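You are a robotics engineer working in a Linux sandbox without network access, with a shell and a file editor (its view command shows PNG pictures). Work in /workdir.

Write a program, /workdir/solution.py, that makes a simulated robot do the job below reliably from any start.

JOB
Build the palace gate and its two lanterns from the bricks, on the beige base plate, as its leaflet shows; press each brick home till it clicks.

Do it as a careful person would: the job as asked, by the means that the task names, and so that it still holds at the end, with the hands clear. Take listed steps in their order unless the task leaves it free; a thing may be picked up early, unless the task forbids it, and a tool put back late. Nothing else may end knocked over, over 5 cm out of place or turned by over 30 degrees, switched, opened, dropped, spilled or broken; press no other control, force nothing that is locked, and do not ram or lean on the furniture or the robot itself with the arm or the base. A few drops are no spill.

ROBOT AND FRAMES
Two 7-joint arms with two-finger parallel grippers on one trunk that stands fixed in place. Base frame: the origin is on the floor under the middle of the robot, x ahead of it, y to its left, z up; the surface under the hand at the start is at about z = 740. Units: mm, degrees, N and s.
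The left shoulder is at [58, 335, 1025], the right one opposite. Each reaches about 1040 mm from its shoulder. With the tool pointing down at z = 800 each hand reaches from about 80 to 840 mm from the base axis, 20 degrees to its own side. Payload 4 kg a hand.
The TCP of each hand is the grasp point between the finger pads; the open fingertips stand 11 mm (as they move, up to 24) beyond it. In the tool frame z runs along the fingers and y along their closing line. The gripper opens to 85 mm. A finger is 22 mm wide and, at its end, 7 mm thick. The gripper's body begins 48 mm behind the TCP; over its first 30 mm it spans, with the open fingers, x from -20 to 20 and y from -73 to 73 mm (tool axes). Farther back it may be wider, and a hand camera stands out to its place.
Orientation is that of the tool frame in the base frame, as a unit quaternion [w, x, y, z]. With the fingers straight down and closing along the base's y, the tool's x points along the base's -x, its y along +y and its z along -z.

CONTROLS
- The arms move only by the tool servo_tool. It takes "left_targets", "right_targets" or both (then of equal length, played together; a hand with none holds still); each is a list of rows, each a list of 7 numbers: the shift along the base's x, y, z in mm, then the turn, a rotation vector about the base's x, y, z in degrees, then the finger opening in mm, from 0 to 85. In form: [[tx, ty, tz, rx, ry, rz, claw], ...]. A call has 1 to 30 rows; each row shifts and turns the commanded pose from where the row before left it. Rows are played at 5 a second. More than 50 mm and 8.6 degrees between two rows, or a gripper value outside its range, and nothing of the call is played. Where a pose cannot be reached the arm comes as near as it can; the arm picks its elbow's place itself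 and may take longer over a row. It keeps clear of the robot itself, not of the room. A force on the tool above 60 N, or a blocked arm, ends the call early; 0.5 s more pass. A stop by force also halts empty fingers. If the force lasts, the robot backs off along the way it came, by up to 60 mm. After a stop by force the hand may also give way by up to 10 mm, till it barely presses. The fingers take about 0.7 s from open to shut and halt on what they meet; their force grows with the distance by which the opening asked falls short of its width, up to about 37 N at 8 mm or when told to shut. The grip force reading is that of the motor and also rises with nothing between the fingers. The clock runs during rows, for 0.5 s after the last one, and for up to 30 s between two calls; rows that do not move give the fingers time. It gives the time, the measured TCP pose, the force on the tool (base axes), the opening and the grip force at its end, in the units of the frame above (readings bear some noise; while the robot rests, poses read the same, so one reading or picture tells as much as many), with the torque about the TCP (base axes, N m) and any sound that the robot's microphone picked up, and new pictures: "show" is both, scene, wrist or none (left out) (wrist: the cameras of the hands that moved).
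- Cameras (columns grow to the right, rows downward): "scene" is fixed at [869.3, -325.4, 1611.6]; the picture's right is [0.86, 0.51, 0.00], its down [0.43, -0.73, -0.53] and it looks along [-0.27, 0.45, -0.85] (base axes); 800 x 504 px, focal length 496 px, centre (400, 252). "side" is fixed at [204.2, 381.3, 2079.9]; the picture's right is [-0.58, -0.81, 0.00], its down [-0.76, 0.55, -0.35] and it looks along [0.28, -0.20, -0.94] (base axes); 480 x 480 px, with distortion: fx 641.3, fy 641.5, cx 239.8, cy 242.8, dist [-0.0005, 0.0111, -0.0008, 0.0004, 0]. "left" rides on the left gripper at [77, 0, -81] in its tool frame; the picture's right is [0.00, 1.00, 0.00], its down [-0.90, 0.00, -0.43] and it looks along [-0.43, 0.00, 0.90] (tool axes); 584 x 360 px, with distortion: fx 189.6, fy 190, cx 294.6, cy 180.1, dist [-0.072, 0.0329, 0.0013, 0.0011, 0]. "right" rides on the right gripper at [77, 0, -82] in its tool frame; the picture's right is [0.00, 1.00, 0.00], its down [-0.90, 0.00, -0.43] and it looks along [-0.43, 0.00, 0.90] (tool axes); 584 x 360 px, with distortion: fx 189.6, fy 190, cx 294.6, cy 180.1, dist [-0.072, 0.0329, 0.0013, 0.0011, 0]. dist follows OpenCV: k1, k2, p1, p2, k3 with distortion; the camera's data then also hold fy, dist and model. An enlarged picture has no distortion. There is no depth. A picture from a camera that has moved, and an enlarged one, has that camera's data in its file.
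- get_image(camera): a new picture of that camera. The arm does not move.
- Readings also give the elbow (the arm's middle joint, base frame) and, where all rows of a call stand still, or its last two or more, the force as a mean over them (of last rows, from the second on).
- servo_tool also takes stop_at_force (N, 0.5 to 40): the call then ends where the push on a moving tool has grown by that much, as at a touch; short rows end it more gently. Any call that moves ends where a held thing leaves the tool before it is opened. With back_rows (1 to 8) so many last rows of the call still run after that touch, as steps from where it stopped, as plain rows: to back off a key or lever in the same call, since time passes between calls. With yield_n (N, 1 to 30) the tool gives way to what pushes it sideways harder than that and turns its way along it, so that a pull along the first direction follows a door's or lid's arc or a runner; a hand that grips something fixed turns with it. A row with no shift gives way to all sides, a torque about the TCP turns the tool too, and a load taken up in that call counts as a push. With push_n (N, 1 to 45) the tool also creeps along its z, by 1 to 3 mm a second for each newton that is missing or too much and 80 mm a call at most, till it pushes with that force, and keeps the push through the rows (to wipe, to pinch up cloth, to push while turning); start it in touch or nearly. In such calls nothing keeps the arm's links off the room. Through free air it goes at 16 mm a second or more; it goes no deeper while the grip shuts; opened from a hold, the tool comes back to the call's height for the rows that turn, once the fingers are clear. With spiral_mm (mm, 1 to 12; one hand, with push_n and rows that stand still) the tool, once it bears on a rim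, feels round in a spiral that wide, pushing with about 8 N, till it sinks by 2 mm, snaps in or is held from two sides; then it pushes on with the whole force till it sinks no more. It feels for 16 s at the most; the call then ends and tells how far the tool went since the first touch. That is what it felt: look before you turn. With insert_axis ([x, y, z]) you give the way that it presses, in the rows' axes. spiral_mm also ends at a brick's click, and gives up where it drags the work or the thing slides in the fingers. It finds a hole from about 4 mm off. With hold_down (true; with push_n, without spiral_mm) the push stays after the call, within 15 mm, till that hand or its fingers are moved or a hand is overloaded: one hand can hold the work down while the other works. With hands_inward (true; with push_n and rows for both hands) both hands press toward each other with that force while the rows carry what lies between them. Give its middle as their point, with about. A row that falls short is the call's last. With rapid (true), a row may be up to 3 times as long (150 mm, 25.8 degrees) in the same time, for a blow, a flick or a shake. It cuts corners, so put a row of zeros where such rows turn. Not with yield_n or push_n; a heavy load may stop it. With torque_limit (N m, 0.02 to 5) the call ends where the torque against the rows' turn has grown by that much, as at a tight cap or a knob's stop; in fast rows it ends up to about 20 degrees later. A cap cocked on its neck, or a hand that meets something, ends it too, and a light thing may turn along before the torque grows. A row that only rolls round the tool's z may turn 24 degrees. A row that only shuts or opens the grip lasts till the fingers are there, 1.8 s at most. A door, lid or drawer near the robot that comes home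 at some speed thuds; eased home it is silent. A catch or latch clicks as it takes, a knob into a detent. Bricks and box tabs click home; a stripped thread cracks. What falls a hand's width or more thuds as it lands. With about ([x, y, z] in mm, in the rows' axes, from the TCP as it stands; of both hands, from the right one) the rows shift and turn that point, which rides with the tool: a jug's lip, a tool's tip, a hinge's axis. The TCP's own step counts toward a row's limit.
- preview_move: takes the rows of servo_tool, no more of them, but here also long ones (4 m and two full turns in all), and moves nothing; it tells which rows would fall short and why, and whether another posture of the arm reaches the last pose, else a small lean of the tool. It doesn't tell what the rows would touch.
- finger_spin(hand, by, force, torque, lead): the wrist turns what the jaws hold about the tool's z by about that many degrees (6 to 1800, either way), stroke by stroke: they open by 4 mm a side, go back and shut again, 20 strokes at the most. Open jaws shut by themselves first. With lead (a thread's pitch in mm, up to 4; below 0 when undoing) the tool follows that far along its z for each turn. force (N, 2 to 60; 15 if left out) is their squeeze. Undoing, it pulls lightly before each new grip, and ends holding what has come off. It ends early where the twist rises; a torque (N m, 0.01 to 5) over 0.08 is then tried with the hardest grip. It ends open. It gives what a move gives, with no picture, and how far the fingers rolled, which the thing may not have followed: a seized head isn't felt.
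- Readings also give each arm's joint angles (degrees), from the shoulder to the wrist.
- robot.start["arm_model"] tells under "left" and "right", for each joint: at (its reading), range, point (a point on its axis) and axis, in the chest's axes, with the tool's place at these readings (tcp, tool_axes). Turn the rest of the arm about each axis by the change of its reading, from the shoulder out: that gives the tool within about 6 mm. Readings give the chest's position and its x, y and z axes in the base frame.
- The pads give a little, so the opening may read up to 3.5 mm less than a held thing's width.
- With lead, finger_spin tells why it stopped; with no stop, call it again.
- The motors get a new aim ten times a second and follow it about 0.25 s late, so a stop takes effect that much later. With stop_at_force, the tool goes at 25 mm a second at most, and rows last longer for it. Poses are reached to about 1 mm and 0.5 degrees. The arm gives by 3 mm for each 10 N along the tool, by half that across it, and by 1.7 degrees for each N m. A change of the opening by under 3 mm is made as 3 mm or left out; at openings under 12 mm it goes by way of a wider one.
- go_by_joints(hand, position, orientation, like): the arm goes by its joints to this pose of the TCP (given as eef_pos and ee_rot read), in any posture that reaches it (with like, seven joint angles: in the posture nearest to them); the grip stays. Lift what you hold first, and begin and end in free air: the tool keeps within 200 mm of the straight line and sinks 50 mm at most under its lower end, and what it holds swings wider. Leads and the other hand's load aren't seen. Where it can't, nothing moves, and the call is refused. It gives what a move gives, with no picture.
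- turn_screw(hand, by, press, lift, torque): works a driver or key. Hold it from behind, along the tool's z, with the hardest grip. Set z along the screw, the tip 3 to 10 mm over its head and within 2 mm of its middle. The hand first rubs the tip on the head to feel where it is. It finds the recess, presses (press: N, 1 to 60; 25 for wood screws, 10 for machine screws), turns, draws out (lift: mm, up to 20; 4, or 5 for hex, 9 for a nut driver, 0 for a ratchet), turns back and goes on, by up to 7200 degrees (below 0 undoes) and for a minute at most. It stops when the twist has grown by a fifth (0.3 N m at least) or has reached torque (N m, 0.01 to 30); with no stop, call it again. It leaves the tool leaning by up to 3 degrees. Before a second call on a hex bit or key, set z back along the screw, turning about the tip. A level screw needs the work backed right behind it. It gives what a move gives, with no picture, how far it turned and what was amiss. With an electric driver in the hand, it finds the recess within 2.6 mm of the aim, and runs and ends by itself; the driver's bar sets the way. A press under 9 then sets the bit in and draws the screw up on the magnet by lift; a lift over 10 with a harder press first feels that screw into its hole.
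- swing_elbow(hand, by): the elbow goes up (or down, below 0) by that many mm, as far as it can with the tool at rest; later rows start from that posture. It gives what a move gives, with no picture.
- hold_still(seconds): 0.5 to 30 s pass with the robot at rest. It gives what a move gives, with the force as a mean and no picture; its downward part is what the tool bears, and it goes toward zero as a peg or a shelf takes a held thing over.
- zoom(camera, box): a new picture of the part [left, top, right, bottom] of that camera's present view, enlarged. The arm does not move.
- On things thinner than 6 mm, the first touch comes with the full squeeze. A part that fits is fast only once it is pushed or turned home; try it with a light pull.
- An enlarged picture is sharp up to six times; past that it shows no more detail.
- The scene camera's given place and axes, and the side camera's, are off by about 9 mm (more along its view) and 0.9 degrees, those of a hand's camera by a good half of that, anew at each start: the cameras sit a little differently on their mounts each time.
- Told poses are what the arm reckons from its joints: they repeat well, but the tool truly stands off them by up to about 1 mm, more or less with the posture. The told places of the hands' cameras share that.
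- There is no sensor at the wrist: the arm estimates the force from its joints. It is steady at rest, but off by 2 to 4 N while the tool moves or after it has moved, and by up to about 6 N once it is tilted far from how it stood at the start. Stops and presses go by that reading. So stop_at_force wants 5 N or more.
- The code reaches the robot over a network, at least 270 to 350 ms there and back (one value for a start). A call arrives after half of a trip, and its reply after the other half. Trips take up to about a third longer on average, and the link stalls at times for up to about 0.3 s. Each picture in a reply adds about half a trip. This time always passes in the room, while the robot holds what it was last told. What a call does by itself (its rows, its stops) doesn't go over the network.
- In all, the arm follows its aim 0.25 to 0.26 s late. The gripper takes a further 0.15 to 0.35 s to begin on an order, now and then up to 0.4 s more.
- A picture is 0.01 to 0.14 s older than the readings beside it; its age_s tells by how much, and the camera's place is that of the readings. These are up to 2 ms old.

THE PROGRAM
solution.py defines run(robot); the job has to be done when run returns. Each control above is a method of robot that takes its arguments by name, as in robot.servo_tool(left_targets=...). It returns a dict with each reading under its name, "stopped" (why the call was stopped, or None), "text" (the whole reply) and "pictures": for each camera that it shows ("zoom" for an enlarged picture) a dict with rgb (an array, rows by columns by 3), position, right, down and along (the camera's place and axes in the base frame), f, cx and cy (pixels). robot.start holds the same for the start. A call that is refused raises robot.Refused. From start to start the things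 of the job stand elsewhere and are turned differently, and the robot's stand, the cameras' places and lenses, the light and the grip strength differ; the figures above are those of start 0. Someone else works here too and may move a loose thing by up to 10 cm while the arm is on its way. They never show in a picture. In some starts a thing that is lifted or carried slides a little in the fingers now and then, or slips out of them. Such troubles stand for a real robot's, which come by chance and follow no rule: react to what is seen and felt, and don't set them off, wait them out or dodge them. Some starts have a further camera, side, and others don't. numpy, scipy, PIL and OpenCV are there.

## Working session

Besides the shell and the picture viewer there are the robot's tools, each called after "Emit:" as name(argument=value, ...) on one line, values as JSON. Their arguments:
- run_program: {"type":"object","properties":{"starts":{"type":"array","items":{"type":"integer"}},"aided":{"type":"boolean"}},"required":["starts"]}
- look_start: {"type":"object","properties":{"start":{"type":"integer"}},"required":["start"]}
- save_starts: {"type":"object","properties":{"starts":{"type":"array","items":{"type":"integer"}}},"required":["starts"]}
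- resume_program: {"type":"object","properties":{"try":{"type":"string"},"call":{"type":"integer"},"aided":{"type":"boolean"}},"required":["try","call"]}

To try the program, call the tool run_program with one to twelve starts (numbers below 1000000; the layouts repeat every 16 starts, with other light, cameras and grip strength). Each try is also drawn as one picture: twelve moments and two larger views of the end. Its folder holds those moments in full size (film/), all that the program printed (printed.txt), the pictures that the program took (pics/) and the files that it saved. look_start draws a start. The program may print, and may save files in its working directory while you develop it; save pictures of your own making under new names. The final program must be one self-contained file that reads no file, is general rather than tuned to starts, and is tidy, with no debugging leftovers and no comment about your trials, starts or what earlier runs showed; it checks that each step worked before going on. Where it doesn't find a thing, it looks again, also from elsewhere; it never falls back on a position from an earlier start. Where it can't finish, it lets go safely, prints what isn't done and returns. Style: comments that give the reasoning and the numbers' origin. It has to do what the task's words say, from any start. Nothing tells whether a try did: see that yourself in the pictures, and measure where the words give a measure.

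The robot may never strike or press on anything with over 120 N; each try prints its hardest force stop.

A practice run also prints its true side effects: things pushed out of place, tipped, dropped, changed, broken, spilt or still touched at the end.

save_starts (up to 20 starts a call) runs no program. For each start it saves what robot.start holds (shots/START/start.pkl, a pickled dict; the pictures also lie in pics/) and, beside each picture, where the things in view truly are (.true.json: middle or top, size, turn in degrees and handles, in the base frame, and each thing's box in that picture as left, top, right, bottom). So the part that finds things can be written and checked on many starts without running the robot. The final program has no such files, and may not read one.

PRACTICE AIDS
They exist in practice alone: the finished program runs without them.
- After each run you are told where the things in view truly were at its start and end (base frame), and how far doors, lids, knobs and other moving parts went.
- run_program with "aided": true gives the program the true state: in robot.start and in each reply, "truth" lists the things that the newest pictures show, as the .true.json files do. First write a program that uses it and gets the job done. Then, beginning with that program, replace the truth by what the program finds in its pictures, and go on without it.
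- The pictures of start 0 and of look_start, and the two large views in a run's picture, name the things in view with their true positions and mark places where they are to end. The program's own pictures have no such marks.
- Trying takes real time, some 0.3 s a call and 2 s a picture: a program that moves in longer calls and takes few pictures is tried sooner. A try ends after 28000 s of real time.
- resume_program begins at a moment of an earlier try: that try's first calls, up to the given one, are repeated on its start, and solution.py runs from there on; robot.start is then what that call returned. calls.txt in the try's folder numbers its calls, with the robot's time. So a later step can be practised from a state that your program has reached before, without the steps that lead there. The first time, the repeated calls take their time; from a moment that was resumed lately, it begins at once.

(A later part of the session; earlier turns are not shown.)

```bash
cd /workdir && cat src/a_parts.py src/b_edges.py
```

```text
import copy

import cv2
import numpy as np
from scipy.optimize import least_squares
from scipy.spatial.transform import Rotation

cv2.setNumThreads(1)

X, Y, Z = np.eye(3)


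# ------------------------------------------------------------------ frames
# A pose is a 4 x 4 matrix; lengths are in mm and angles in degrees.

def turn(axis, degrees=1.0):
    """Rotation matrix about an axis (or of a rotation vector in degrees)."""
    return cv2.Rodrigues(np.radians(np.asarray(axis, float) * degrees))[0]


def rotvec(rot):
    return Rotation.from_matrix(rot).as_rotvec(degrees=True)


def pose(point=(0, 0, 0), rot=np.eye(3)):
    m = np.eye(4)
    m[:3, :3], m[:3, 3] = rot, point
    return m


def inv(m):
    return pose(-m[:3, :3].T @ m[:3, 3], m[:3, :3].T)


def carry(m, points):
    return np.asarray(points, float) @ m[:3, :3].T + m[:3, 3]


def shifted(m, by):
    return pose(m[:3, 3] + by, m[:3, :3])


def flat(x, y, z, yaw):
    return pose((x, y, z), turn(Z, yaw))


def yaw_of(m):
    return np.degrees(np.arctan2(m[1, 0], m[0, 0]))


def norm(v):
    return np.linalg.norm(v, axis=-1)


def unit(v):
    return v / np.maximum(norm(v), 1e-9)[..., None]


def angle_between(a, b):
    return np.degrees(np.arccos(np.clip(unit(a) @ unit(b), -1, 1)))


def wrap(angle, period=360.0):
    return (angle + period / 2) % period - period / 2


# ------------------------------------------------------------------ the parts
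# The bricks are of the large, toddler's kind: twice the small brick's measures.
PITCH, COURSE, THIN = 16.0, 19.2, 6.4
STUD_HEIGHT, STUD_RADIUS, STUD_BORE = 4.4, 4.6, 2.85
LIP = 6.4       # height of a sloped brick's low end
PLAY = 0.15     # a brick's face stands this far inside its grid line


class Solid:
    """A convex body: an outline in the plane across `axis`, drawn out along it."""

    def __init__(self, outline, axis, low, high):
        outline = np.asarray(outline, float)
        self.count = len(outline)
        self.corners = np.vstack([np.insert(outline, axis, h, axis=1) for h in (low, high)])
        along = np.eye(3)[axis]
        ring = self.corners[:self.count]
        normals = unit(np.cross(np.roll(ring, -1, 0) - ring, along))
        normals *= np.sign(np.sum(normals * (ring - ring.mean(0)), 1))[:, None]
        self.normals = np.vstack([normals, -along, along])
        self.offsets = (self.corners @ self.normals.T).max(0)

    def distance(self, points):
        """Lower bound of the points' distance from the body; below 0 inside it."""
        return (points @ self.normals.T - self.offsets).max(-1)

    def hides(self, points, eye, shrink=0.3):
        """Which of the points the body hides from the eye."""
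        room = self.offsets - shrink - points @ self.normals.T
        rate = (eye - points) @ self.normals.T
        at = room / np.where(np.abs(rate) < 1e-9, 1e-9, rate)
        enter = np.where(rate < 0, at, 0).max(1)
        leave = np.where(rate >= 0, at, 1).min(1)
        return enter < leave


def box(x0, x1, y0, y1, z0, z1):
    return Solid([(x0, y0), (x1, y0), (x1, y1), (x0, y1)], 2, z0, z1)


def circle(count):
    a = (np.arange(count) + 0.5) * 2 * np.pi / count
    return np.stack([np.cos(a), np.sin(a), 0 * a], 1)


class Shape:
    """A part's body and points along the edges that a camera can see on it.

    The origin is the middle of its underside, x runs along it and z along the
    studs; a sloped brick has its studs at -x.
    """

    def __init__(self, length, width, height, form="box", black=False):
        self.form, self.height = form, height
        self.half = a, b = length * PITCH / 2 - PLAY, width * PITCH / 2 - PLAY
        if form == "slope":
            side = [(-a, 0), (a, 0), (a, LIP), (PITCH - a, height), (-a, height)]
            self.body = Solid(side, 1, -b, b)
        elif form == "round":
            self.body = Solid(circle(32)[:, :2] * a / np.cos(np.pi / 32), 2, 0, height)
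        else:
            self.body = box(-a, a, -b, b, 0, height)
        self.symmetry = 360 if form == "slope" else 90 if length == width else 180
        self.studs = np.array([((i - (length - 1) / 2) * PITCH, (j - (width - 1) / 2) * PITCH, height)
                               for i in range(1 if form == "slope" else length) for j in range(width)])
        self.hull = np.vstack([self.body.corners] + [
            s + circle(4) * STUD_RADIUS + Z * STUD_HEIGHT for s in self.studs])
        self.middle = Z * height / 2
        rows = self._body_edges() + self._stud_edges()
        self.points, self.tangents, self.face_a, self.face_b, roles = map(np.array, zip(*rows))
        self.on_stud, self.outline_only = roles == "stud", roles == "outline"
        self.light_rim = self.on_stud & (not black)     # glare can turn black's light and shade round
        self.bounds = box(-a, a, -b, b, 0, height + STUD_HEIGHT)

    def _body_edges(self):
        body, n, rows = self.body, self.body.count, []
        lines = []
        for i in range(n):
            j = (i + 1) % n
            lines += [(i, j, i, n, "body"), (i + n, j + n, i, n + 1, "body"),
                      (j, j + n, i, j, "outline" if self.form == "round" else "body")]
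        for i, j, fa, fb, role in lines:
            if role == "body" and angle_between(body.normals[fa], body.normals[fb]) < 30:
                continue    # so blunt a crease leaves no line in a picture
            p, q = body.corners[i], body.corners[j]
            count = max(1, round(norm(q - p) / 2.5))
            rows += [(p + (q - p) * (k + 0.5) / count, unit(q - p), body.normals[fa], body.normals[fb], role)
                     for k in range(count)]
        return rows

    def _stud_edges(self):
        # A stud's rim is lighter than its hole and its side; the tangents' sense records which way.
        rows = []
        for stud in self.studs + Z * STUD_HEIGHT:
            rows += [(stud + r * STUD_RADIUS, np.cross(Z, r), Z, Z, "stud") for r in circle(10)]
            rows += [(stud + r * STUD_BORE, np.cross(r, Z), Z, Z, "stud") for r in circle(10)]
        return rows

    def seen_from(self, eye):
        """Which edge points face an eye (in the part's frame) and lie behind none of its studs."""
        ray = eye - self.points
        a, b = np.sum(self.face_a * ray, 1) > 0, np.sum(self.face_b * ray, 1) > 0
        seen = np.where(self.outline_only, a != b, a | b)
        if eye[2] > self.height + STUD_HEIGHT:
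            low = np.flatnonzero(seen & ~self.on_stud)
            rise = (self.height + STUD_HEIGHT - self.points[low, 2]) / ray[low, 2]
            over = self.points[low, :2] + ray[low, :2] * rise[:, None]
            seen[low] = norm(over[:, None] - self.studs[:, :2]).min(1) > STUD_RADIUS + 0.3
        else:
            seen[self.on_stud] &= ~self.body.hides(self.points[self.on_stud], eye)
        return seen


SQUARE, ROUND = Shape(2, 2, COURSE), Shape(2, 2, COURSE, "round")
PLATE = Shape(10, 8, THIN)
KINDS = {
    "grey 2x3": Shape(3, 2, COURSE), "teal 2x4": Shape(4, 2, COURSE), "teal 2x6": Shape(6, 2, COURSE),
    "red 2x2": SQUARE, "orange 2x2": SQUARE, "yellow 2x2": SQUARE,
    "yellow round": ROUND, "white round": ROUND,
    "black slope": Shape(3, 2, COURSE, "slope", black=True), "black cap": Shape(2, 2, THIN, black=True),
}
HUES = {"red": 1, "orange": 22, "yellow": 39, "teal": 176}     # degrees, as the cameras show the bricks


# ------------------------------------------------------------------ the model on the leaflet
# (kind, u, v, course, yaw) in the leaflet's order, on the plate's frame: u along its ten
# studs, v along its eight, from its middle. The gate stands in the second and third row
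# from the back, the lanterns in the front corners.
MODEL = [(kind, pose((u, v, THIN + course * COURSE), turn(Z, yaw))) for kind, u, v, course, yaw in [
    ("grey 2x3", -40, 32, 0, 0), ("grey 2x3", 40, 32, 0, 0),                                        # step 2
    ("red 2x2", -32, 32, 1, 0), ("red 2x2", 32, 32, 1, 0),                                          # step 3
    ("teal 2x6", 0, 32, 2, 0),                                                                      # step 4
    ("yellow 2x2", 0, 32, 3, 0), ("black slope", -40, 32, 3, 180), ("black slope", 40, 32, 3, 0),   # step 5
    ("red 2x2", -16, 32, 4, 0), ("red 2x2", 16, 32, 4, 0),                                          # step 6
    ("teal 2x4", 0, 32, 5, 0),                                                                      # step 7
    ("black slope", -24, 32, 6, 180), ("black slope", 24, 32, 6, 0), ("yellow round", 0, 32, 7, 0),  # step 8
    ("white round", -64, -48, 0, 0), ("white round", 64, -48, 0, 0),                                # step 9
    ("orange 2x2", -64, -48, 1, 0), ("orange 2x2", 64, -48, 1, 0),                                  # step 10
    ("black cap", -64, -48, 2, 0), ("black cap", 64, -48, 2, 0),
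]]


# ------------------------------------------------------------------ fitting shapes to pictures

class View:
    """An undistorted picture and its camera's pose (x right, y down, z along the view)."""

    def __init__(self, rgb, f, centre, camera, hand=None, tool=None):
        self.rgb, self.f, self.centre, self.camera = rgb, f, np.asarray(centre, float), camera
        self.hand, self.tool = hand, tool
        self.size = np.array(rgb.shape[1::-1])
        # The square root lifts the faint edges of the black bricks to the level of the others.
        self.tone = cv2.GaussianBlur(np.sqrt(rgb.astype(np.float32) + 4), (0, 0), 0.7)
        self.hiders = []    # (solid, pose) of what may stand in front of the parts
        self._slopes = None

    @property
    def eye(self):
        return self.camera[:3, 3]

    def project(self, points):
        local = (points - self.eye) @ self.camera[:3, :3]
        return local[..., :2] / np.maximum(local[..., 2:], 1.0) * self.f + self.centre

    def on_level(self, pixels, z):
        """Where the pixels' rays meet the level z."""
        pixels = (np.asarray(pixels, float) - self.centre) / self.f
        rays = pixels @ self.camera[:3, :2].T + self.camera[:3, 2]
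        return self.eye + rays * ((z - self.eye[2]) / np.minimum(rays[..., 2], -0.05))[..., None]

    def scale(self, point):
        """Pixels per mm at a point."""
        return self.f / max((point - self.eye) @ self.camera[:3, 2], 1.0)

    def shows(self, points, margin=2):
        pixels = self.project(points)
        shown = np.all((pixels >= margin) & (pixels <= self.size - 1 - margin), 1)
        for solid, place in self.hiders:
            back = inv(place)
            shown[shown] = ~solid.hides(carry(back, points[shown]), carry(back, self.eye))
        return shown

    def sample(self, image, pixels):
        pixels = pixels.astype(np.float32)
        return cv2.remap(image, pixels[..., 0], pixels[..., 1], cv2.INTER_LINEAR,
                         borderMode=cv2.BORDER_REPLICATE)

    def slopes(self):
        """The tone's gradient (along columns, along rows) and the strength that counts as an edge."""
        if self._slopes is None:
            gx, gy = (cv2.Sobel(self.tone, cv2.CV_32F, *d, scale=1 / 8) for d in ((1, 0), (0, 1)))
            # Most of a picture is bare table, so a low quantile of the gradient is its grain.
            grain = np.quantile(np.sqrt(np.mean(gx[::3, ::3] ** 2 + gy[::3, ::3] ** 2, 2)), 0.3)
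            self._slopes = gx, gy, max(0.06, 4.5 * grain)
        return self._slopes


def edge_points(view, parts, place, hide=True):
    """The visible edge points of (shape, pose) parts that move together, and their normals in the picture."""
    points, tangents, rims = [], [], []
    for shape, local in parts:
        m = place @ local
        seen = shape.seen_from(carry(inv(m), view.eye))
        points.append(carry(m, shape.points[seen]))
        tangents.append(shape.tangents[seen] @ m[:3, :3].T)
        rims.append(shape.light_rim[seen])
    points, tangents, rims = map(np.concatenate, (points, tangents, rims))
    share = 1.0
    if hide:
        keep = view.shows(points)
        share = keep.mean()
        for shape, local in parts if len(parts) > 1 else ():
            back = inv(place @ local)
            keep[keep] = ~shape.body.hides(carry(back, points[keep]), carry(back, view.eye))
        points, tangents, rims = points[keep], tangents[keep], rims[keep]
    run = unit(view.project(points + tangents * 0.1) - view.project(points))
    return points, run[:, ::-1] * (1, -1), rims, share


def nearest_edges(view, pixels, normals, rims, reach):
    """For each pixel: how far along its normal the likeliest edge lies, and how clear it is (0 to 1)."""
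    steps = np.arange(-np.ceil(2 * reach) - 2, np.ceil(2 * reach) + 2.1) / 2
    line = pixels[:, None] + normals[:, None] * steps[:, None]
    gx, gy, level = view.slopes()
    gx, gy = view.sample(gx, line), view.sample(gy, line)
    nx, ny = normals[:, 0, None, None], normals[:, 1, None, None]
    across = gx * nx + gy * ny
    across[rims] = np.maximum(across[rims], 0)
    across = np.sqrt(np.mean(across ** 2, 2))
    along = np.sqrt(np.mean((gx * ny - gy * nx) ** 2, 2))
    before, here, after = across[:, :-4], across[:, 2:-2], across[:, 4:]
    peak = (here >= across[:, 1:-3]) & (here > across[:, 3:-1])
    clear = np.maximum(here - along[:, 2:-2], 0) ** 2
    clear = peak * clear / (clear + level ** 2)
    row = np.arange(len(pixels))
    best = np.argmax(clear * np.exp(-(steps[2:-2] / reach) ** 2), 1)
    a, b, c = before[row, best], here[row, best], after[row, best]
    fine = np.clip(0.5 * (c - a) / np.maximum(2 * b - a - c, 1e-6), -0.5, 0.5)
    return steps[2:-2][best] + fine, clear[row, best]


class Fit:
    """A fitted pose with the evidence for it."""

    def __init__(self, view, parts, place):
        self.view, self.pose = view, place
        self.points, self.normals, self.rims, self.share = edge_points(view, parts, place)
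        self.match = self.evidence = 0.0
        if len(self.points) < 12:
            return
        pixels = view.project(self.points)
        near = max(0.9, 0.35 * view.scale(place[:3, 3]))
        offsets, clear = nearest_edges(view, pixels, self.normals, self.rims, 2 * near)
        self.weights = clear * np.exp(-(offsets / near) ** 2)
        self.pixels = pixels + self.normals * offsets[:, None]
        self.match = self.weights.mean()
        # Points that find no edge count against a shape, so that neither a part of
        # a larger brick nor a larger brick round a small one comes out best.
        self.evidence = np.sum(self.weights - 0.35)


# Ways in which a pose may move in a fit: (shift, turn) in the base frame.
ON_TABLE = np.eye(6)[[0, 1, 5]]
FREE = np.eye(6)


def refine(view, parts, place, ways=ON_TABLE, reach=2.0, slack=30.0):
    """Draws a pose onto the picture's edges from up to `reach` mm off.

    `slack` is how far each way is expected to go (mm, degrees); it holds the pose
    where the picture says little.
    """
    pixel_reach = reach * view.scale(place[:3, 3])
    hold = np.diag(1 / np.broadcast_to(slack, len(ways)) ** 2)
    gone = np.zeros(len(ways))
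    for step in range(8):
        near = max(pixel_reach * 0.7 ** step, 1.2)
        if step in (0, 3):
            points, normals, rims, _ = edge_points(view, parts, place)
            local = carry(inv(place), points)
        if len(local) < 12:
            break
        points = carry(place, local)
        pixels = view.project(points)
        offsets, clear = nearest_edges(view, pixels, normals, rims, near)
        moves = ways[:, None, :3] + np.cross(np.radians(ways[:, None, 3:]), points - place[:3, 3])
        rates = np.sum((view.project(points + 0.01 * moves) - pixels) * normals, 2).T / 0.01
        change = np.zeros(len(ways))
        for _ in range(3):
            weights = clear / (1 + ((offsets - rates @ change) / (0.4 * near)) ** 2) ** 2
            change = np.linalg.solve((rates.T * weights) @ rates + hold,
                                     (rates.T * weights) @ offsets - hold @ gone)
        gone += change
        twist = change @ ways
        place = pose(place[:3, 3] + twist[:3], turn(twist[3:]) @ place[:3, :3])
    return Fit(view, parts, place)


def alone(shape):
    return [(shape, np.eye(4))]


def scan(view, parts, guesses, radius, keep=3, hide=False):
    """Slides each guessed pose up to `radius` mm across the picture; gives the likeliest level poses."""
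    gx, gy, level = view.slopes()
    scale = view.scale(guesses[0][:3, 3])
    shrink = min(1.0, 1.1 / scale)      # a pixel per mm is enough here
    reach = int(np.ceil(radius * scale * shrink))
    models = []
    for guess in guesses:
        points, normals, _, _ = edge_points(view, parts, guess, hide)
        stride = 1 + len(points) // 400
        models.append((view.project(points[::stride]), normals[::stride]))
    every = np.vstack([m[0] for m in models])
    if not len(every):
        return []
    corner = np.maximum(every.min(0), -view.size) - (reach + 2) / shrink
    extent = np.minimum(every.max(0), 2 * view.size) - corner + (reach + 3) / shrink
    x0, y0 = np.floor(corner).astype(int)
    width, height = np.ceil(extent).astype(int)
    cut = np.float32([[1, 0, -x0], [0, 1, -y0]])
    gx, gy = (cv2.warpAffine(g, cut, (width, height), flags=cv2.INTER_NEAREST) for g in (gx, gy))
    xx, xy, yy = (gx * gx).mean(2), (gx * gy).mean(2), (gy * gy).mean(2)
    maps = []
    for a in np.arange(8) * np.pi / 8:
        lead = np.maximum((xx - yy) * np.float32(np.cos(2 * a)) + xy * np.float32(2 * np.sin(2 * a)), 0)
        lead = lead ** 3 / ((xx + yy) ** 2 + 1e-9)
        lead = cv2.GaussianBlur(lead / (lead + np.float32(2 * level ** 2)), (0, 0), 0.6 / shrink)
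        maps.append(cv2.resize(lead, None, fx=shrink, fy=shrink, interpolation=cv2.INTER_AREA))
    windows = np.lib.stride_tricks.sliding_window_view(np.array(maps), (2 * reach + 1,) * 2, (1, 2))
    found = []
    for guess, (pixels, normals) in zip(guesses, models):
        if len(pixels) < 12:
            continue
        at = np.round((pixels - (x0, y0) + 0.5) * shrink - 0.5).astype(int) - reach
        at = np.clip(at, 0, np.array(windows.shape[2:0:-1]) - 1)
        bins = np.round(np.arctan2(normals[:, 1], normals[:, 0]) * 8 / np.pi).astype(int) % 8
        score = np.zeros(windows.shape[3:], np.float32)
        for k in range(0, len(bins), 50):
            score += windows[bins[k:k + 50], at[k:k + 50, 1], at[k:k + 50, 0]].sum(0)
        score /= len(bins)
        middle = view.on_level(pixels.mean(0), carry(guess, parts[0][0].middle * 2)[2])
        for _ in range(keep):
            row, column = np.unravel_index(score.argmax(), score.shape)
            slide = (np.array([column, row]) - reach) / shrink
            found.append((score[row, column],
                          shifted(guess, view.on_level(pixels.mean(0) + slide, middle[2]) - middle)))
            score[max(row - 3, 0):row + 4, max(column - 3, 0):column + 4] = 0
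    found.sort(key=lambda item: -item[0])
    best = []
    for _, place in found:
        if all(norm(place[:3, 3] - b[:3, 3]) > 3 or norm(rotvec(place[:3, :3] @ b[:3, :3].T)) > 12 for b in best):
            best.append(place)
            if len(best) == keep:
                break
    return best


def spun(place, angles, pivot=(0, 0, 0)):
    """The pose turned about the vertical through one of its points, by each angle."""
    centre = carry(place, pivot)
    return [pose(centre) @ flat(0, 0, 0, a) @ pose(-centre) @ place for a in angles]


def locate(view, parts, guesses, radius, keep=3, ways=ON_TABLE):
    fits = [refine(view, parts, p, ways) for p in scan(view, parts, guesses, radius, keep)]
    return max(fits, key=lambda fit: fit.evidence, default=None)


def stitch(pictures):
    """One picture, focal length and centre from enlargements taken from one place."""
    f = max(p["f"] for p in pictures)
    if len(pictures) == 1:
        return pictures[0]["rgb"], f, (pictures[0]["cx"], pictures[0]["cy"])
    spans = np.array([(np.array([(0, 0), np.array(p["rgb"].shape[1::-1]) - 1]) - (p["cx"], p["cy"])) * f / p["f"]
                      for p in pictures])
    centre = -np.floor(spans[:, 0].min(0))
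    size = tuple(np.ceil(spans[:, 1].max(0) + centre).astype(int))
    total, weight = np.zeros((*size[::-1], 3), np.float32), np.zeros(size[::-1], np.float32)
    for p, span in sorted(zip(pictures, spans), key=lambda item: norm(item[1].mean(0))):
        k = f / p["f"]
        move = np.float32([[k, 0, span[0, 0] + centre[0]], [0, k, span[0, 1] + centre[1]]])
        rows, columns = (np.minimum(np.arange(n), np.arange(n)[::-1]) for n in p["rgb"].shape[:2])
        feather = cv2.warpAffine(np.float32(np.outer(rows, columns)), move, size)
        tile = cv2.warpAffine(np.float32(p["rgb"]), move, size, flags=cv2.INTER_CUBIC,
                              borderMode=cv2.BORDER_REPLICATE)
        # Each enlargement has its own exposure: match it where it overlaps the others.
        both = (feather > 100) & (weight > 100)
        if both.any():
            tile *= np.median((total[both][::7] / weight[both][::7, None] + 1) / (tile[both][::7] + 1), 0)
        total += tile * feather[..., None]
        weight += feather
    return np.clip(total / np.maximum(weight, 1e-3)[..., None], 0, None), f, centre
```

```bash
cd /workdir && cat src/c_find.py src/d_arm.py
```

```text
# ------------------------------------------------------------------ finding things on the table

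def busy_spots(view, table):
    """Points on the table round which the picture is rich in sharp edges, the richest first."""
    gx, gy, level = view.slopes()
    sharp = np.float32(np.mean(gx * gx + gy * gy, 2) > max(0.18, 1.4 * level) ** 2)
    shrink = 0.4 / view.scale(view.on_level(view.size / 2, table))
    density = cv2.GaussianBlur(cv2.resize(sharp, None, fx=shrink, fy=shrink, interpolation=cv2.INTER_AREA),
                               (0, 0), 4.0)
    rows, columns = np.nonzero((density >= cv2.dilate(density, np.ones((9, 9)))) & (density > 0.1))
    order = np.argsort(-density[rows, columns])
    spots = view.on_level((np.stack([columns, rows], 1)[order] + 0.5) / shrink, table + COURSE * 0.7)
    return spots[view.shows(spots)]


def colours_at(view, points):
    """The picture's colours (0 to 255) at those of the points that it shows."""
    points = points[view.shows(points)]
    if not len(points):
        return np.zeros((0, 3))
    return view.sample(view.rgb, view.project(points)[None])[0].astype(float)


def colour_name(view, points, ring):
    """The colour of a patch, or "plain" for black, grey and white; and its lightness against a ring round it."""
    inside, outside = colours_at(view, points), colours_at(view, ring)
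    if min(len(inside), len(outside)) < 4:
        return None, 1.0
    light = np.median(inside.max(1)) / (np.median(outside.max(1)) + 1)
    # Gloss only pales a colour, so the more saturated half tells the hue.
    depth = np.ptp(inside, axis=1) / (inside.max(1) + 12)
    deep = depth >= np.median(depth)
    if np.median(depth[deep]) < 0.25:
        return "plain", light
    hue = cv2.cvtColor(np.float32(inside[deep].mean(0))[None, None], cv2.COLOR_RGB2HSV)[0, 0, 0]
    name, middle = min(HUES.items(), key=lambda item: abs(wrap(hue - item[1])))
    return (name if abs(wrap(hue - middle)) < 25 else None), light


def disc(radius, step=2.0):
    grid = np.mgrid[-radius:radius + 0.1:step, -radius:radius + 0.1:step, 0:1].reshape(3, -1).T
    return grid[norm(grid) <= radius]


def looks_like(view, kind, place):
    """Whether the picture has that kind's colour where such a brick would be."""
    shape, colour = KINDS[kind], kind.split()[0]
    low, high = shape.body.corners.min(0) + 2, shape.body.corners.max(0) - 2
    grid = np.mgrid[low[0]:high[0]:9j, low[1]:high[1]:7j, low[2]:high[2]:4j].reshape(3, -1).T
    ring = carry(place, shape.middle) + circle(40) * (norm(np.array(shape.half)) + 16)
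    name, light = colour_name(view, carry(place, grid[shape.body.distance(grid) < -1.5]), ring)
    if colour in HUES:
        return name == colour
    # Glare and shade shift the lightness a lot; the shapes tell these three apart anyway.
    low, high = {"black": (0, 1.0), "grey": (0.45, 1.35), "white": (0.85, 9)}[colour]
    return name == "plain" and low < light < high


def best_row(view, parts, fit, ways=ON_TABLE):
    """Studs fit about as well when shifted by a row; the outlines decide."""
    for _ in range(4):
        steps = [pose((i * PITCH, j * PITCH, 0)) for i in (-1, 0, 1) for j in (-1, 0, 1) if i or j]
        other = max((Fit(view, parts, fit.pose @ step) for step in steps), key=lambda f: f.evidence)
        if other.evidence < 0.7 * fit.evidence:
            break
        other = refine(view, parts, other.pose, ways, 1.0)
        if other.match < fit.match + 0.01:
            break
        fit = other
    return fit


class Brick:
    def __init__(self, kind, fit):
        self.kind, self.shape, self.pose = kind, KINDS[kind], fit.pose
        self.quality = fit.match * fit.share

    @property
    def middle(self):
        return carry(self.pose, self.shape.middle)

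    def distance(self, points):
        return self.shape.body.distance(carry(inv(self.pose), points))


def identify(view, spot, table):
    """The upright brick at a spot, if any."""
    colour, _ = colour_name(view, spot + disc(12), spot + circle(24) * 45)
    best, evidence = None, -np.inf
    for kind, shape in KINDS.items():
        own = kind.split()[0]
        if colour != (own if own in HUES else "plain"):
            continue
        # Steps of yaw that move a corner by 4 mm. A spot lies over the studs rather than the middle.
        angles = np.arange(0, shape.symmetry, np.degrees(4 / norm(np.array(shape.half))))
        pivot = shape.studs.mean(0) * (0.5, 0, 0)
        guesses = spun(flat(spot[0] - pivot[0], spot[1], table, 0), angles, pivot)
        fit = locate(view, alone(shape), guesses, 0.7 * shape.half[0] + 7, keep=2)
        if fit and len(shape.studs) > 4:
            fit = best_row(view, alone(shape), fit)
        if fit and fit.evidence > evidence and fit.match > 0.45 and looks_like(view, kind, fit.pose):
            best, evidence = Brick(kind, fit), fit.evidence
    return best


def find_bricks(view, table, wanted):
    """The bricks in a picture; `wanted` tells which spots are worth a search."""
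    found = []
    for spot in busy_spots(view, table):
        if wanted(spot) and all(b.distance([*spot[:2], table + 3]) > 4 for b in found):
            found += filter(None, [identify(view, spot, table)])
    return [b for b in found if b.quality > 0.4]


def distinct(bricks):
    """Of bricks that overlap, the best seen."""
    kept = []
    for brick in sorted(bricks, key=lambda b: -b.quality):
        if all(min(k.distance(brick.middle), brick.distance(k.middle)) > 8 for k in kept):
            kept.append(brick)
    return kept


# A map of the table in the base frame, as far as the arms reach.
CELL = 3.0
MAP = np.mgrid[200:1100:CELL, -750:750:CELL].transpose(1, 2, 0)


def from_above(view, z):
    """The picture laid on the map at a level, and where it shows anything."""
    points = np.dstack([MAP, np.full(MAP.shape[:2], z)])
    shown = view.shows(points.reshape(-1, 3), 4).reshape(MAP.shape[:2])
    smooth = cv2.GaussianBlur(np.float32(view.rgb), (0, 0), 1.2)
    return view.sample(smooth, view.project(points)), shown


def beige_patches(views, table):
    """(x, y, yaw) of the beige patches that are large enough to be the plate, the largest first."""
    mask = np.zeros(MAP.shape[:2], np.uint8)
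    for view in views:
        rgb, shown = from_above(view, table + THIN + 2)
        hue, depth, _ = cv2.split(cv2.cvtColor(rgb, cv2.COLOR_RGB2HSV))
        mask |= shown & (hue > 30) & (hue < 62) & (depth > 0.16) & (depth < 0.6)
    mask = cv2.morphologyEx(mask, cv2.MORPH_CLOSE, np.ones((3, 3)))
    mask = cv2.morphologyEx(mask, cv2.MORPH_OPEN, cv2.getStructuringElement(cv2.MORPH_ELLIPSE, (7, 7)))
    patches = []
    outlines = cv2.findContours(mask, cv2.RETR_EXTERNAL, cv2.CHAIN_APPROX_SIMPLE)[0]
    for outline in sorted(outlines, key=cv2.contourArea, reverse=True):
        if cv2.contourArea(outline) * CELL ** 2 > 0.2 * 4 * np.prod(PLATE.half):
            centre, sides, angle = cv2.minAreaRect(np.float32(MAP[outline[:, 0, 1], outline[:, 0, 0]]))
            patches.append((*centre, angle + 90 * (sides[0] < sides[1])))
    return patches


def find_bare_plate(view, table):
    """The plate's free pose in a picture from a camera that may sit 15 mm off its told place."""
    best = None
    for x, y, yaw in beige_patches([view], table)[:2]:
        for depth in (0, -7, 7, -14, 14):
            guess = flat(x, y, table, yaw)
            guess = shifted(guess, depth * unit(guess[:3, 3] - view.eye))
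            fit = locate(view, alone(PLATE), spun(guess, (-4, -2, 0, 2, 4)), 12, 1, FREE[[0, 1, 2, 5]])
            if fit and (best is None or fit.evidence > best.evidence):
                best = fit
            if best and best.match > 0.75:
                break
    if best is None or best.match < 0.4:
        return None
    best = best_row(view, alone(PLATE), refine(view, alone(PLATE), best.pose, FREE, 1.0), FREE)
    best = refine(view, alone(PLATE), best.pose, FREE, 0.7)
    return best if best.match > 0.6 else None


def mount_error(fits, table):
    """How a hand's camera sits off its told pose, and the plate's pose, from views of the plate from all round."""
    def misfit(p):
        error, plate = pose(p[:3], turn(p[3:6])), flat(p[6], p[7], table, p[8])
        rows = [p[:3] / 6, p[3:6] / 0.6]    # the mounts' stated scatter
        for fit in fits:
            seen = fit.view.camera @ error @ inv(fit.view.camera) @ fit.pose
            tilt = np.degrees(seen[:2, 2])
            rows += [(seen[:3, 3] - plate[:3, 3]) / 0.4, tilt / 0.15, [wrap(yaw_of(seen) - p[8], 180) / 0.1]]
        return np.concatenate(rows)

    first = fits[0].pose
    result = least_squares(misfit, [0, 0, 0, 0, 0, 0, *first[:2, 3], yaw_of(first)])
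    p = result.x
    return pose(p[:3], turn(p[3:6])), flat(p[6], p[7], table, p[8]), np.abs(result.fun[6:]).max()


def step_map(views, table, axis, before, beyond):
    """How much lighter (log) the map is some cells beyond each cell than some before it, along x or y."""
    total, count = np.zeros((2, *MAP.shape[:2]), np.float32)
    for view in views:
        rgb, shown = from_above(view, table)
        light = np.log(rgb.mean(2) + 10)
        both = np.roll(shown, -beyond, axis) & np.roll(shown, before, axis)
        total += both * np.clip(np.roll(light, -beyond, axis) - np.roll(light, before, axis), -0.25, 0.25)
        count += both
    return total / np.maximum(count, 1)


def best_line(image, length, angles, allowed):
    """The stretch (mean value, middle, yaw) along which a map is highest."""
    best, half = (-np.inf, None, None), int(length / CELL / 2)
    for angle in angles:
        kernel = np.zeros((2 * half + 1,) * 2, np.float32)
        cells = np.round(half + np.arange(-half, half + 1)[:, None] * turn(Z, angle)[:2, 0]).astype(int)
        np.add.at(kernel, tuple(cells.T), 1 / len(cells))
        score = np.where(allowed, cv2.filter2D(image, -1, kernel, borderType=cv2.BORDER_CONSTANT), -np.inf)
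        at = np.unravel_index(score.argmax(), score.shape)
        best = max(best, (score[at], MAP[at], angle), key=lambda item: item[0])
    return best


# The leaflet is an A3 tent card whose pages lean by 20 degrees; x points from its front foot to its back.
LEAFLET_WIDTH = 420.0
LEAFLET = Solid([(0, 0), (204, 0), (102, 280)], 1, -LEAFLET_WIDTH / 2, LEAFLET_WIDTH / 2)


def find_leaflet(views, table, plate):
    """The leaflet's pose: its foot is the long line with white paper beyond and darker table before it."""
    steps = np.minimum(step_map(views, table, 0, 2, 1), step_map(views, table, 0, 8, 1))
    score, middle, yaw = best_line(steps, LEAFLET_WIDTH, np.arange(50, 130.1, 1.0), MAP[..., 0] > plate[0])
    return flat(*middle, table, yaw - 90) if score > 0.1 else None


def find_wall(views, table, side, beyond):
    """The pose (y into the wall) of a wall along the table's left (+1) or right (-1) end, if there is one."""
    steps = np.abs(step_map(views, table, 1, 2, 2))
    allowed = (np.abs(MAP[..., 0] - 600) < CELL) & (MAP[..., 1] * side > beyond)
    score, middle, yaw = best_line(steps, 300, np.arange(-8, 8.1, 1.0), allowed)
    return flat(*middle, table, yaw + 90 - 90 * side) if score > 0.1 else None


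# ------------------------------------------------------------------ the arm and the hand

UPPER_ARM, FOREARM, HAND_LENGTH = 420.8, 314.4, 309.5      # from the arm model; the last is wrist to TCP
REACH = 724.0       # shoulder to wrist; 11 mm short of the straight arm
JOINT_LIMITS = np.array([170, 121, 170, 140, 170, 113, 166])     # a few degrees inside the ranges
CAMERA = pose((77, 0, -81.5), np.array([[0, 1, 0], [-0.903, 0, -0.43], [-0.43, 0, 0.903]]).T)    # in the tool frame
DOWN = turn(Y, 180)     # the tool's axes with the fingers straight down


def tip_length(opening):
    """How far the fingertips stand beyond the TCP; they swing on an arc."""
    return np.interp(opening, (0, 20, 32, 44, 60, 85), (23.8, 24.0, 23.3, 21.8, 18.8, 10.9))


# A finger's section from its tip back: (distance from the tip, thickness).
FINGER = ((0, 7), (10, 9), (20, 13), (29, 17), (38, 21))


def hand_balls(opening):
    """Rows of (x, y, z, radius) that cover the hand, in the tool frame."""
    half, tip = opening / 2, tip_length(opening)
    knuckle = 59 + max(opening - 44, 0) * 0.2
    side = [(x, half + t, tip - back, 0) for back, thick in FINGER for t in (0, thick) for x in (-11, 0, 11)]
    side += [(x, y, z, 8) for x in (-12, 0, 12) for y, z in (
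        (half + 24, tip - 51), ((half + 24 + knuckle) / 2, (tip - 126) / 2), (knuckle, -75), (half + 8, tip - 48),
        (45, -85), (25, -60))]
    side += [(x, 12, z, 5) for x in (-52, -40) for z in (-85, -100, -115)]                 # box on the back
    side += [(x, 9, z, 5) for x in (55, 73, 86, 98) for z in (-85, -107)]                  # camera
    side += [(x, y, z, 12) for x in (45, 70) for y in (12, 34) for z in (-152, -173)]      # wrist housing
    side = np.array(side, float)
    column = [(0, 0, -68, 20), (0, 0, -112, 42), (0, 0, -150, 46), (0, 0, -190, 49), (0, 0, -230, 52),
              (0, 0, -270, 58), (0, 0, -HAND_LENGTH, 62)]
    return np.vstack([side, side * (1, -1, 1, 1), column])


def hand_solids(opening):
    """The parts of the hand that its own camera sees, a little larger than they are."""
    half, tip = opening / 2, tip_length(opening)
    solids = [box(-26, 26, -48, 48, -120, -46)]
    for s in (1, -1):
        for width, outline in (
                (12.5, [(half + 0.6, tip + 1.5), (half + 9, tip + 1.5), (half + 24, tip - 38), (half + 0.6, tip - 39)]),
                (22, [(half + 3, tip - 37), (half + 34, tip - 41), (78, -75), (5, -75)])):
            solids.append(Solid(np.array(outline) * (s, 1), 0, -width, width))
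    return solids


def axis_turns(axis, degrees):
    return Rotation.from_rotvec(np.outer(degrees, axis), degrees=True).as_matrix()


class Arm:
    """An arm as a ball joint at shoulder and wrist with a hinge between, which is true to about 12 mm."""

    def __init__(self, name, shoulder):
        self.name, self.shoulder = name, np.asarray(shoulder, float)
        self.side = 1 if name == "left" else -1
        self.signs = np.array([-self.side, 1, self.side, 1, self.side, 1, self.side])

    def _elbow_circle(self, tool):
        line = tool[:3, 3] - tool[:3, 2] * HAND_LENGTH - self.shoulder
        length = norm(line)
        along = line / length
        up = unit(Z - along * along[2])
        return length, along, up, np.cross(up, along) * self.side

    def stretch(self, tool):
        return norm(tool[:3, 3] - tool[:3, 2] * HAND_LENGTH - self.shoulder)

    def swivel(self, tool, elbow):
        """How far the elbow leans outward from its highest place."""
        _, _, up, out = self._elbow_circle(tool)
        return np.degrees(np.arctan2((elbow - self.shoulder) @ out, (elbow - self.shoulder) @ up))

    def joints(self, tool, swivel):
        length, along, up, out = self._elbow_circle(tool)
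        ahead = np.clip((UPPER_ARM ** 2 - FOREARM ** 2 + length ** 2) / (2 * length), 0, UPPER_ARM - 0.1)
        lean = np.radians(swivel)
        upper = along * ahead + np.sqrt(UPPER_ARM ** 2 - ahead ** 2) * (up * np.cos(lean) + out * np.sin(lean))
        angles, frame = [], np.eye(3)
        for link in (upper, along * length - upper, tool[:3, 2]):
            d = link @ frame
            roll, bend = np.degrees([np.arctan2(d[1], d[0]), np.arctan2(np.hypot(d[0], d[1]), d[2])])
            frame = frame @ turn(Z, roll) @ turn(Y, bend)
            angles += [roll, bend]
        angles.append(yaw_of(frame.T @ tool[:3, :3]) + 180)
        return wrap(np.array(angles) * self.signs)

    def places(self, joints):
        """Elbows, wrists and tool poses for rows of joint angles."""
        q = np.atleast_2d(joints) * self.signs
        upper = axis_turns(Z, q[:, 0]) @ axis_turns(Y, q[:, 1])
        fore = upper @ axis_turns(Z, q[:, 2]) @ axis_turns(Y, q[:, 3])
        hand = fore @ axis_turns(Z, q[:, 4]) @ axis_turns(Y, q[:, 5]) @ axis_turns(Z, q[:, 6] - 180)
        elbows = self.shoulder + upper[:, :, 2] * UPPER_ARM
        wrists = elbows + fore[:, :, 2] * FOREARM
        tools = np.tile(np.eye(4), (len(q), 1, 1))
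        tools[:, :3, :3], tools[:, :3, 3] = hand, wrists + hand[:, :, 2] * HAND_LENGTH
        return elbows, wrists, tools

    def balls(self, joints, hand):
        """Centres and radii of the balls that cover the arm and the hand, for rows of joint angles."""
        elbows, wrists, tools = self.places(joints)
        centres = [np.einsum("nij,kj->nki", tools[:, :3, :3], hand[:, :3]) + tools[:, None, :3, 3],
                   elbows[:, None] + (self.shoulder - elbows)[:, None] * np.array([0, 0.2, 0.4, 0.6])[:, None],
                   elbows[:, None] + (wrists - elbows)[:, None] * np.array([0.2, 0.4, 0.6, 0.8])[:, None]]
        radii = np.r_[hand[:, 3], 80, 70, 65, 65, 62, 60, 60, 60]
        return np.concatenate(centres, 1).reshape(-1, 3), np.tile(radii, len(tools))


class Room:
    """What an arm has to keep clear of: the table, large things, bricks and the other arm."""

    def __init__(self, table, large=(), small=(), other_arm=None):
        self.table, self.other_arm = table, other_arm
        self.large = [(solid, inv(place)) for solid, place in large]
        self.normals = np.array([solid.normals @ place[:3, :3].T for solid, place in small]).reshape(-1, 3)
        self.offsets = np.array([solid.offsets + solid.normals @ place[:3, :3].T @ place[:3, 3]
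                                 for solid, place in small]).reshape(-1)
        self.top = max([carry(place, solid.corners)[:, 2].max() for solid, place in small], default=table)

    def gaps(self, centres, radii):
        """The least gaps to the large things and the other arm, to the bricks and to the table."""
        wide = min([(solid.distance(carry(back, centres)) - radii).min() for solid, back in self.large],
                   default=99.0)
        if self.other_arm is not None:
            others, sizes = self.other_arm
            big = radii > 4
            squares = (np.sum(centres[big] ** 2, 1)[:, None] + np.sum(others ** 2, 1) - 2 * centres[big] @ others.T)
            wide = min(wide, (np.sqrt(np.abs(squares)) - radii[big, None] - sizes).min() - 15)
        low, close = centres[:, 2] - radii < self.top + 30, 30.0
        if low.any() and len(self.offsets):
            apart = (centres[low] @ self.normals.T - self.offsets).reshape(low.sum(), -1, 6).max(2)
            close = min(close, (apart.min(1) - radii[low]).min())
        return wide, close, (centres[:, 2] - radii).min() - self.table


# Gaps to keep: large things are placed to about 4 mm, bricks seen from near by to 1 mm.
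WIDE_GAP, CLOSE_GAP, TRAVEL_GAP = 10.0, 2.5, 8.0


def postures(arm, tools, hand, room, close=CLOSE_GAP):
    """The best (cost, swivel, joint angles) in which an arm passes through the tool poses, or None."""
    stretch = [arm.stretch(tool) for tool in tools]
    if max(stretch) > REACH or min(stretch) < 255:
        return None
    for swivel in (0, -25, 25):
        joints = np.array([arm.joints(tool, swivel) for tool in tools])
        if (np.abs(joints) > JOINT_LIMITS).any() or np.ptp(joints, axis=0).max() > 90:
            continue
        wide, near, low = room.gaps(*arm.balls(joints, hand))
        if near < close or low < 0:
            return None
        if wide >= WIDE_GAP:
            cost = (0.25 * max(max(stretch) - 695, 0) + 0.12 * abs(swivel) + 0.4 * max(25 - wide, 0)
                    + 0.8 * max(close + 6 - near, 0) + 0.15 * max(np.abs(joints[:, 6]).max() - 150, 0))
            return cost, swivel, joints
    return None


def within_reach(arm, tool, reach=REACH - 4):
    """The tool pose, drawn in level toward the shoulder as far as the arm's reach demands."""
    line = tool[:3, 3] - tool[:3, 2] * HAND_LENGTH - arm.shoulder
    excess = norm(line[:2]) - np.sqrt(max(reach ** 2 - line[2] ** 2, 0))
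    return shifted(tool, -max(excess, 0) * unit(line * (1, 1, 0)))


def route(arm, start, goal, hand, room):
    """Stops (tool pose, swivel) from one such pair to another, as low as is clear, or None.

    Between stops the joints turn evenly, so the way of every ball is known.
    """
    ends = [room.gaps(*arm.balls(arm.joints(*stop), hand)) for stop in (start, goal)]
    needed = np.minimum((WIDE_GAP, TRAVEL_GAP, TRAVEL_GAP), np.min(ends, 0) - 1.5)

    def clear(a, b):
        qa, qb = arm.joints(*a), arm.joints(*b)
        count = int(3 + norm(a[0][:3, 3] - b[0][:3, 3]) / 12 + np.abs(qa - qb).max() / 5)
        joints = np.linspace(qa, qb, count)
        return (np.abs(joints[1:]) < JOINT_LIMITS + 4).all() and all(room.gaps(*arm.balls(joints, hand)) >= needed)

    def link(a, b, inward, depth):
        """Stops after a up to b. Even turns make the tool sag or bulge, so long ways are split."""
        middle = arm.places((arm.joints(*a) + arm.joints(*b)) / 2)[2][0]
        level = (a[0][2, 3] + b[0][2, 3]) / 2
        if not inward and abs(middle[2, 3] - level) < 20 and clear(a, b):
            return [b]
        if depth == 0:
            return None
        middle[2, 3] = level
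        middle[:2, 3] += inward * unit(arm.shoulder[:2] * (1, 0.5) - middle[:2, 3])
        stop = within_reach(arm, middle), (a[1] + b[1]) / 2
        first = link(a, stop, 0, depth - 1)
        second = first and link(stop, b, 0, depth - 1)
        return second and first + second

    def raised(stop, rise, inward):
        tool = shifted(stop[0], Z * rise + inward * unit((arm.shoulder * (1, 0.5, 0) - stop[0][:3, 3]) * (1, 1, 0)))
        return within_reach(arm, tool), stop[1]

    heights = start[0][2, 3], goal[0][2, 3]
    levels = sorted({*heights, *np.arange(min(heights) + 30, room.table + 330, 35)})
    for aside, inward in ((0, 0), (0, 90), (60, 0), (60, 90), (120, 150)):
        for level in levels:
            stops = [start]
            if level > heights[0] + 1 or aside:
                stops.append(raised(start, max(level - heights[0], 0), aside))
            leave = len(stops)
            if level > heights[1] + 1 or aside:
                stops.append(raised(goal, max(level - heights[1], 0), aside))
            stops.append(goal)
            way = []
            for k, (a, b) in enumerate(zip(stops, stops[1:]), 1):
                part = link(a, b, inward, 2) if k == leave else link(a, b, 0, 0)
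                if not part:
                    break
                way += part
            else:
                return way
    return None
```

```bash
cd /workdir && cat src/e_plan.py src/f_hand.py exp_press.py
```

```text
# ------------------------------------------------------------------ choosing grips

class Grip:
    """A way to hold a brick: `tool` is the tool's pose in the brick's frame."""

    def __init__(self, shape, rest, yaw, lean, roll=0, lowest=4.0, along=0.0):
        # `rest` turns the brick as it lies; `lowest` is the fingertips' height over what it lies on.
        corners = shape.body.corners @ rest.T
        floor = (shape.hull @ rest.T)[:, 2].min()
        level = turn(Z, yaw)
        across = corners @ level[:, 1]
        self.width = np.ptp(across)
        self.lean, self.roll, self.yaw = lean, roll, yaw
        self.opening = min(self.width + 16, 85)
        # Over the studs that a sloped brick rests on; over the middle of the others.
        point = rest @ (shape.middle - X * (8 if shape.form == "slope" and self.width < 40 else 0))
        point += level[:, 1] * (across.min() + self.width / 2 - point @ level[:, 1]) + level[:, 0] * along
        axes = level @ turn(X, roll) @ turn(Y, lean) @ DOWN
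        depth = min(8.0, max(corners[:, 2].max() - floor - lowest, 2) / 2)
        spread = (self.opening / 2 + 7) * abs(axes[2, 1]) + 11 * abs(axes[2, 0])
        point[2] = floor + lowest + spread - depth * axes[2, 2]
        tool = pose(point - axes[:, 2] * (tip_length(self.width) - depth), axes)
        self.tool = pose(rot=rest.T) @ tool
        self.cost = 0.5 * abs(lean) + 0.02 * lean ** 2 + 2 * abs(roll) + 0.6 * abs(along) + 8 * (self.width > 40)

    def turned(self, spin):
        """The same grip on a brick that is taken as turned by one of its symmetries."""
        grip = copy.copy(self)
        grip.tool = spin @ self.tool
        return grip


def lowest_tips(kind, on_plate):
    """Fingertips' height over the brick's underside: clear of the plate's studs, or of the brick below."""
    return 1.2 if kind == "black cap" else STUD_HEIGHT + 2.2 if on_plate else 4.0


def building_grips(kind, on_plate):
    """Grips across the brick's two studs, with the hand leaning about the closing line if reach needs it."""
    shape = KINDS[kind]
    yaws = range(0, 360, 45 if shape.form == "round" else 90 if shape.symmetry == 90 else 180)
    grips = [Grip(shape, np.eye(3), yaw, lean, lowest=lowest_tips(kind, on_plate))
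             for yaw in yaws for lean in (0, 5, -5, 10, -10, 15, -15, 20, -20, 26, -26)]
    for grip in grips:
        grip.cost += 3 * (grip.yaw % 90 != 0)
    return sorted(grips, key=lambda grip: grip.cost)


def fetching_grips(kind):
    """Any grip that will do to bring an upright brick to a better place."""
    shape = KINDS[kind]
    lowest = 1.2 if shape.height < COURSE or shape.form == "slope" else 2.5
    room = shape.half[0] - 14
    grips = [Grip(shape, np.eye(3), yaw, lean, roll, lowest, along)
             for yaw in range(0, 360, 15 if shape.form == "round" else 90)
             for along in ((0, -room / 2, room / 2) if yaw % 180 == 0 and room > 9 and shape.form == "box" else (0,))
             for lean in (0, 8, -8, 16, -16, 24, -24, 32, -32) for roll in (0, 10, -10, 20, -20)]
    return sorted((grip for grip in grips if grip.width < 70), key=lambda grip: grip.cost)


def brick_balls(shape, in_tool):
    low, high = shape.bounds.corners.min(0), shape.bounds.corners.max(0)
    grid = np.stack(np.meshgrid(*(np.linspace(a, b, int((b - a) / 16) + 2) for a, b in zip(low, high))), -1)
    points = carry(in_tool, grid.reshape(-1, 3))
    return np.column_stack([points, np.zeros(len(points))])


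HOVER = 38.0    # lift that takes fingertips and a held brick 14 mm over the bricks that lie about
SEAT_HOVER = 30.0


def can_take(arm, place, grip, room):
    tool = place @ grip.tool
    return postures(arm, [shifted(tool, Z * h) for h in (0, HOVER / 2, HOVER)], hand_balls(grip.opening), room)


def can_seat(arm, target, grip, room):
    tool = target @ grip.tool
    return postures(arm, [shifted(tool, Z * h) for h in (0, SEAT_HOVER)], hand_balls(grip.width + 8), room, 1.0)


def symmetric(shape, place):
    return [place @ flat(0, 0, 0, yaw) for yaw in range(0, 360, shape.symmetry)]


# ------------------------------------------------------------------ moving and looking

class Setback(Exception):
    """A step did not work; the job looks round and tries again."""


class Hand:
    """One arm's readings, moves and camera."""

    def __init__(self, robot, name):
        self.robot, self.name = robot, name
        start = robot.start
        joints = start["arm_model"][name]["point"]
        self.arm = Arm(name, np.array(start["chest position"]) + (*joints[0][:2], joints[1][2]))
        self.lens = start["pictures"][name]
        self.mount = np.eye(4)      # how the camera sits off its told pose
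        self.read(start)
        self.asked = min(self.opening, 85.0)
        self.held = None            # (brick, its pose in the tool frame)
        self.parked = False

    def read(self, reply):
        w, *xyz = reply[self.name + "_ee_rot"]
        self.tool = pose(reply[self.name + "_eef_pos"], Rotation.from_quat([*xyz, w]).as_matrix())
        self.force = np.array(reply.get(self.name + "_mean force", reply[self.name + "_force"]), float)
        self.opening = reply[self.name + "_opening"]
        self.swivel = self.arm.swivel(self.tool, np.array(reply[self.name + "_elbow"]))
        self.stopped = reply["stopped"]
        self.heard = str(reply.get("heard", ""))
        log("   ", self.name[0], reply["time"], self.tool[:3, 3], "F", self.force, "T", reply[self.name + "_ft_torque"], "op", self.opening, reply[self.name + "_grip_force"], "sw %.0f" % self.swivel, {k: v for k, v in reply.items() if not k.startswith(("left_", "right_", "chest", "text", "pictures", "truth", "time", "arm_model")) and v} or "")  #DBG

    def balls(self):
        balls = hand_balls(self.opening)
        return np.vstack([balls, brick_balls(self.held[0].shape, self.held[1])]) if self.held else balls

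    def rows(self, rows, **options):
        rows = [[float(value) for value in row] for row in rows]
        self.read(self.robot.servo_tool(**{self.name + "_targets": rows}, **options))

    def nudge(self, shift, spin=(0, 0, 0), pace=15.0, rest=0, **options):
        """Shifts and turns the commanded pose, by `pace` mm a row at most; `rest` still rows follow."""
        count = int(np.clip(np.ceil(max(norm(np.array(shift, float)) / pace, norm(np.array(spin, float)) / 4)),
                            1, 30 - rest))
        step = [*(np.array(shift) / count), *(np.array(spin) / count), self.asked]
        self.parked = False
        self.rows([step] * count + [[0] * 6 + [self.asked]] * rest, **options)

    def move(self, tool, **options):
        """A short straight move through free air."""
        self.nudge(tool[:3, 3] - self.tool[:3, 3], rotvec(tool[:3, :3] @ self.tool[:3, :3].T), **options)

    def set_opening(self, opening):
        if abs(opening - self.asked) >= 3:
            self.asked = opening
            self.rows([[0] * 6 + [opening]])

    def follow(self, stops):
        """Goes through a route's stops by the joints, which also settles where the elbow is."""
        self.parked = False
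        for tool, swivel in stops:
            x, y, z, w = Rotation.from_matrix(tool[:3, :3]).as_quat()
            try:
                self.read(self.robot.go_by_joints(
                    hand=self.name, position=tool[:3, 3].tolist(), orientation=[float(v) for v in (w, x, y, z)],
                    like=np.clip(self.arm.joints(tool, swivel), -174, 174).tolist()))
            except self.robot.Refused as refusal:
                raise Setback(f"the {self.name} arm refused a move ({refusal})") from None
            if self.stopped or norm(self.tool[:3, 3] - tool[:3, 3]) > 6:
                raise Setback(f"the {self.name} arm stopped on its way ({self.stopped})")

    def look(self, boxes):
        """One view from enlargements of parts [left, top, right, bottom] of the camera's picture."""
        pictures = [self.robot.zoom(camera=self.name, box=[float(v) for v in part])["pictures"]["zoom"]
                    for part in boxes]
        axes = np.stack([pictures[0][key] for key in ("right", "down", "along")], 1)
        told = pose(pictures[0]["position"], Rotation.from_matrix(axes).as_matrix())
        view = View(*stitch(pictures), told @ self.mount, self.name, self.tool)
        view.hiders = [(solid, self.tool) for solid in hand_solids(self.opening)]
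        keep_view(view, pictures, self.opening)  #DBG
        return view

    def look_at(self, points, most=5.0, least=1.25):
        """A view of the points, enlarged between `least` and `most` times."""
        lens = self.lens
        size = np.array(lens["rgb"].shape[1::-1], float)
        local = carry(inv(self.tool @ CAMERA @ self.mount), points)
        rays = local[:, :2] / np.maximum(local[:, 2:], 10)
        spread = np.minimum(np.sum(rays ** 2, 1), 2.5)[:, None]
        rays *= 1 + lens["dist"][0] * spread + lens["dist"][1] * spread ** 2
        pixels = np.clip(rays * lens["f"] + (lens["cx"], lens["cy"]), 0, size)
        half = size / 2 * np.clip(((np.ptp(pixels, axis=0) + 6) / size).max(), 1 / most, 1 / least)
        middle = np.clip((pixels.min(0) + pixels.max(0)) / 2, half, size - half)
        return self.look([[*(middle - half), *(middle + half)]])

    def look_wide(self):
        """The table from under the camera out to the fingers, sharp enough to show studs from 340 mm."""
        return self.look([[u, v, u + 216, v + 133] for v in (0, 88) for u in (40, 186, 332)])

TRIALS=[(0,0,0),(1,0,0),(0,1,0),(0,0,1),(-1,0,0),(0,-1,0),(0,0,-1)]
def press(self,hand,local,seat):
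    brick,in_tool=hand.held
    d=np.array(TRIALS[self.built%7]); studs={'grey 2x3':6,'teal 2x6':8,'teal 2x4':8}.get(brick.kind,4)
    if brick.kind=='black slope' or self.built==9: d=d*(0,1,1)
    for k in ((2.4,1.8,1.2,.6,0,0) if d.any() else (0,0)):
        yawk=np.degrees(k/brick.shape.half[0])
        aim=seat@flat(d[0]*k,d[1]*k,0,d[2]*yawk)@inv(in_tool); true=seat@inv(in_tool)
        hand.move(shifted(aim,Z*6.5),rest=2); f0=hand.force.copy()
        log('TRY',self.built,brick.kind,d,k,'at',(hand.tool-aim)[:3,3],'f0',f0)
        clicked=False
        for i in range(9):
            hand.nudge(-Z*(4 if i==0 else 2.5),pace=1.5,rest=2)
            rel=inv(seat)@hand.tool@in_tool
            log('   P',rel[:3,3],rotvec(rel[:3,:3]),'F',(hand.force-f0)@seat[:3,:3],hand.heard)
            if 'click' in hand.heard: clicked=True; break
            if hand.force[2]-f0[2]>3*studs+12 or hand.stopped: break
        if clicked:
            log('RESULT',self.built,brick.kind,d,k,'clicked F %.0f'%(hand.force[2]-f0[2]),'rel',rel[:3,3])
            hand.nudge(Z*(hand.force[2]-f0[2])/2.2,rest=2)
            return
        log('RESULT',self.built,brick.kind,d,k,'no F %.0f'%(hand.force[2]-f0[2]),'rel',rel[:3,3])
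        hand.nudge(Z*(4+2.5*i+1.5),pace=5)
        self.measure_held(hand); brick,in_tool=hand.held; seat=self.measure_seat(hand,local)
    raise Setback('no click')
Job.press=press
def run(robot):
    job=Job(robot)
    try:
        job.survey(); job.build()
    except Setback as e: log('SETBACK',e); print('SETBACK',job.built,e)
```

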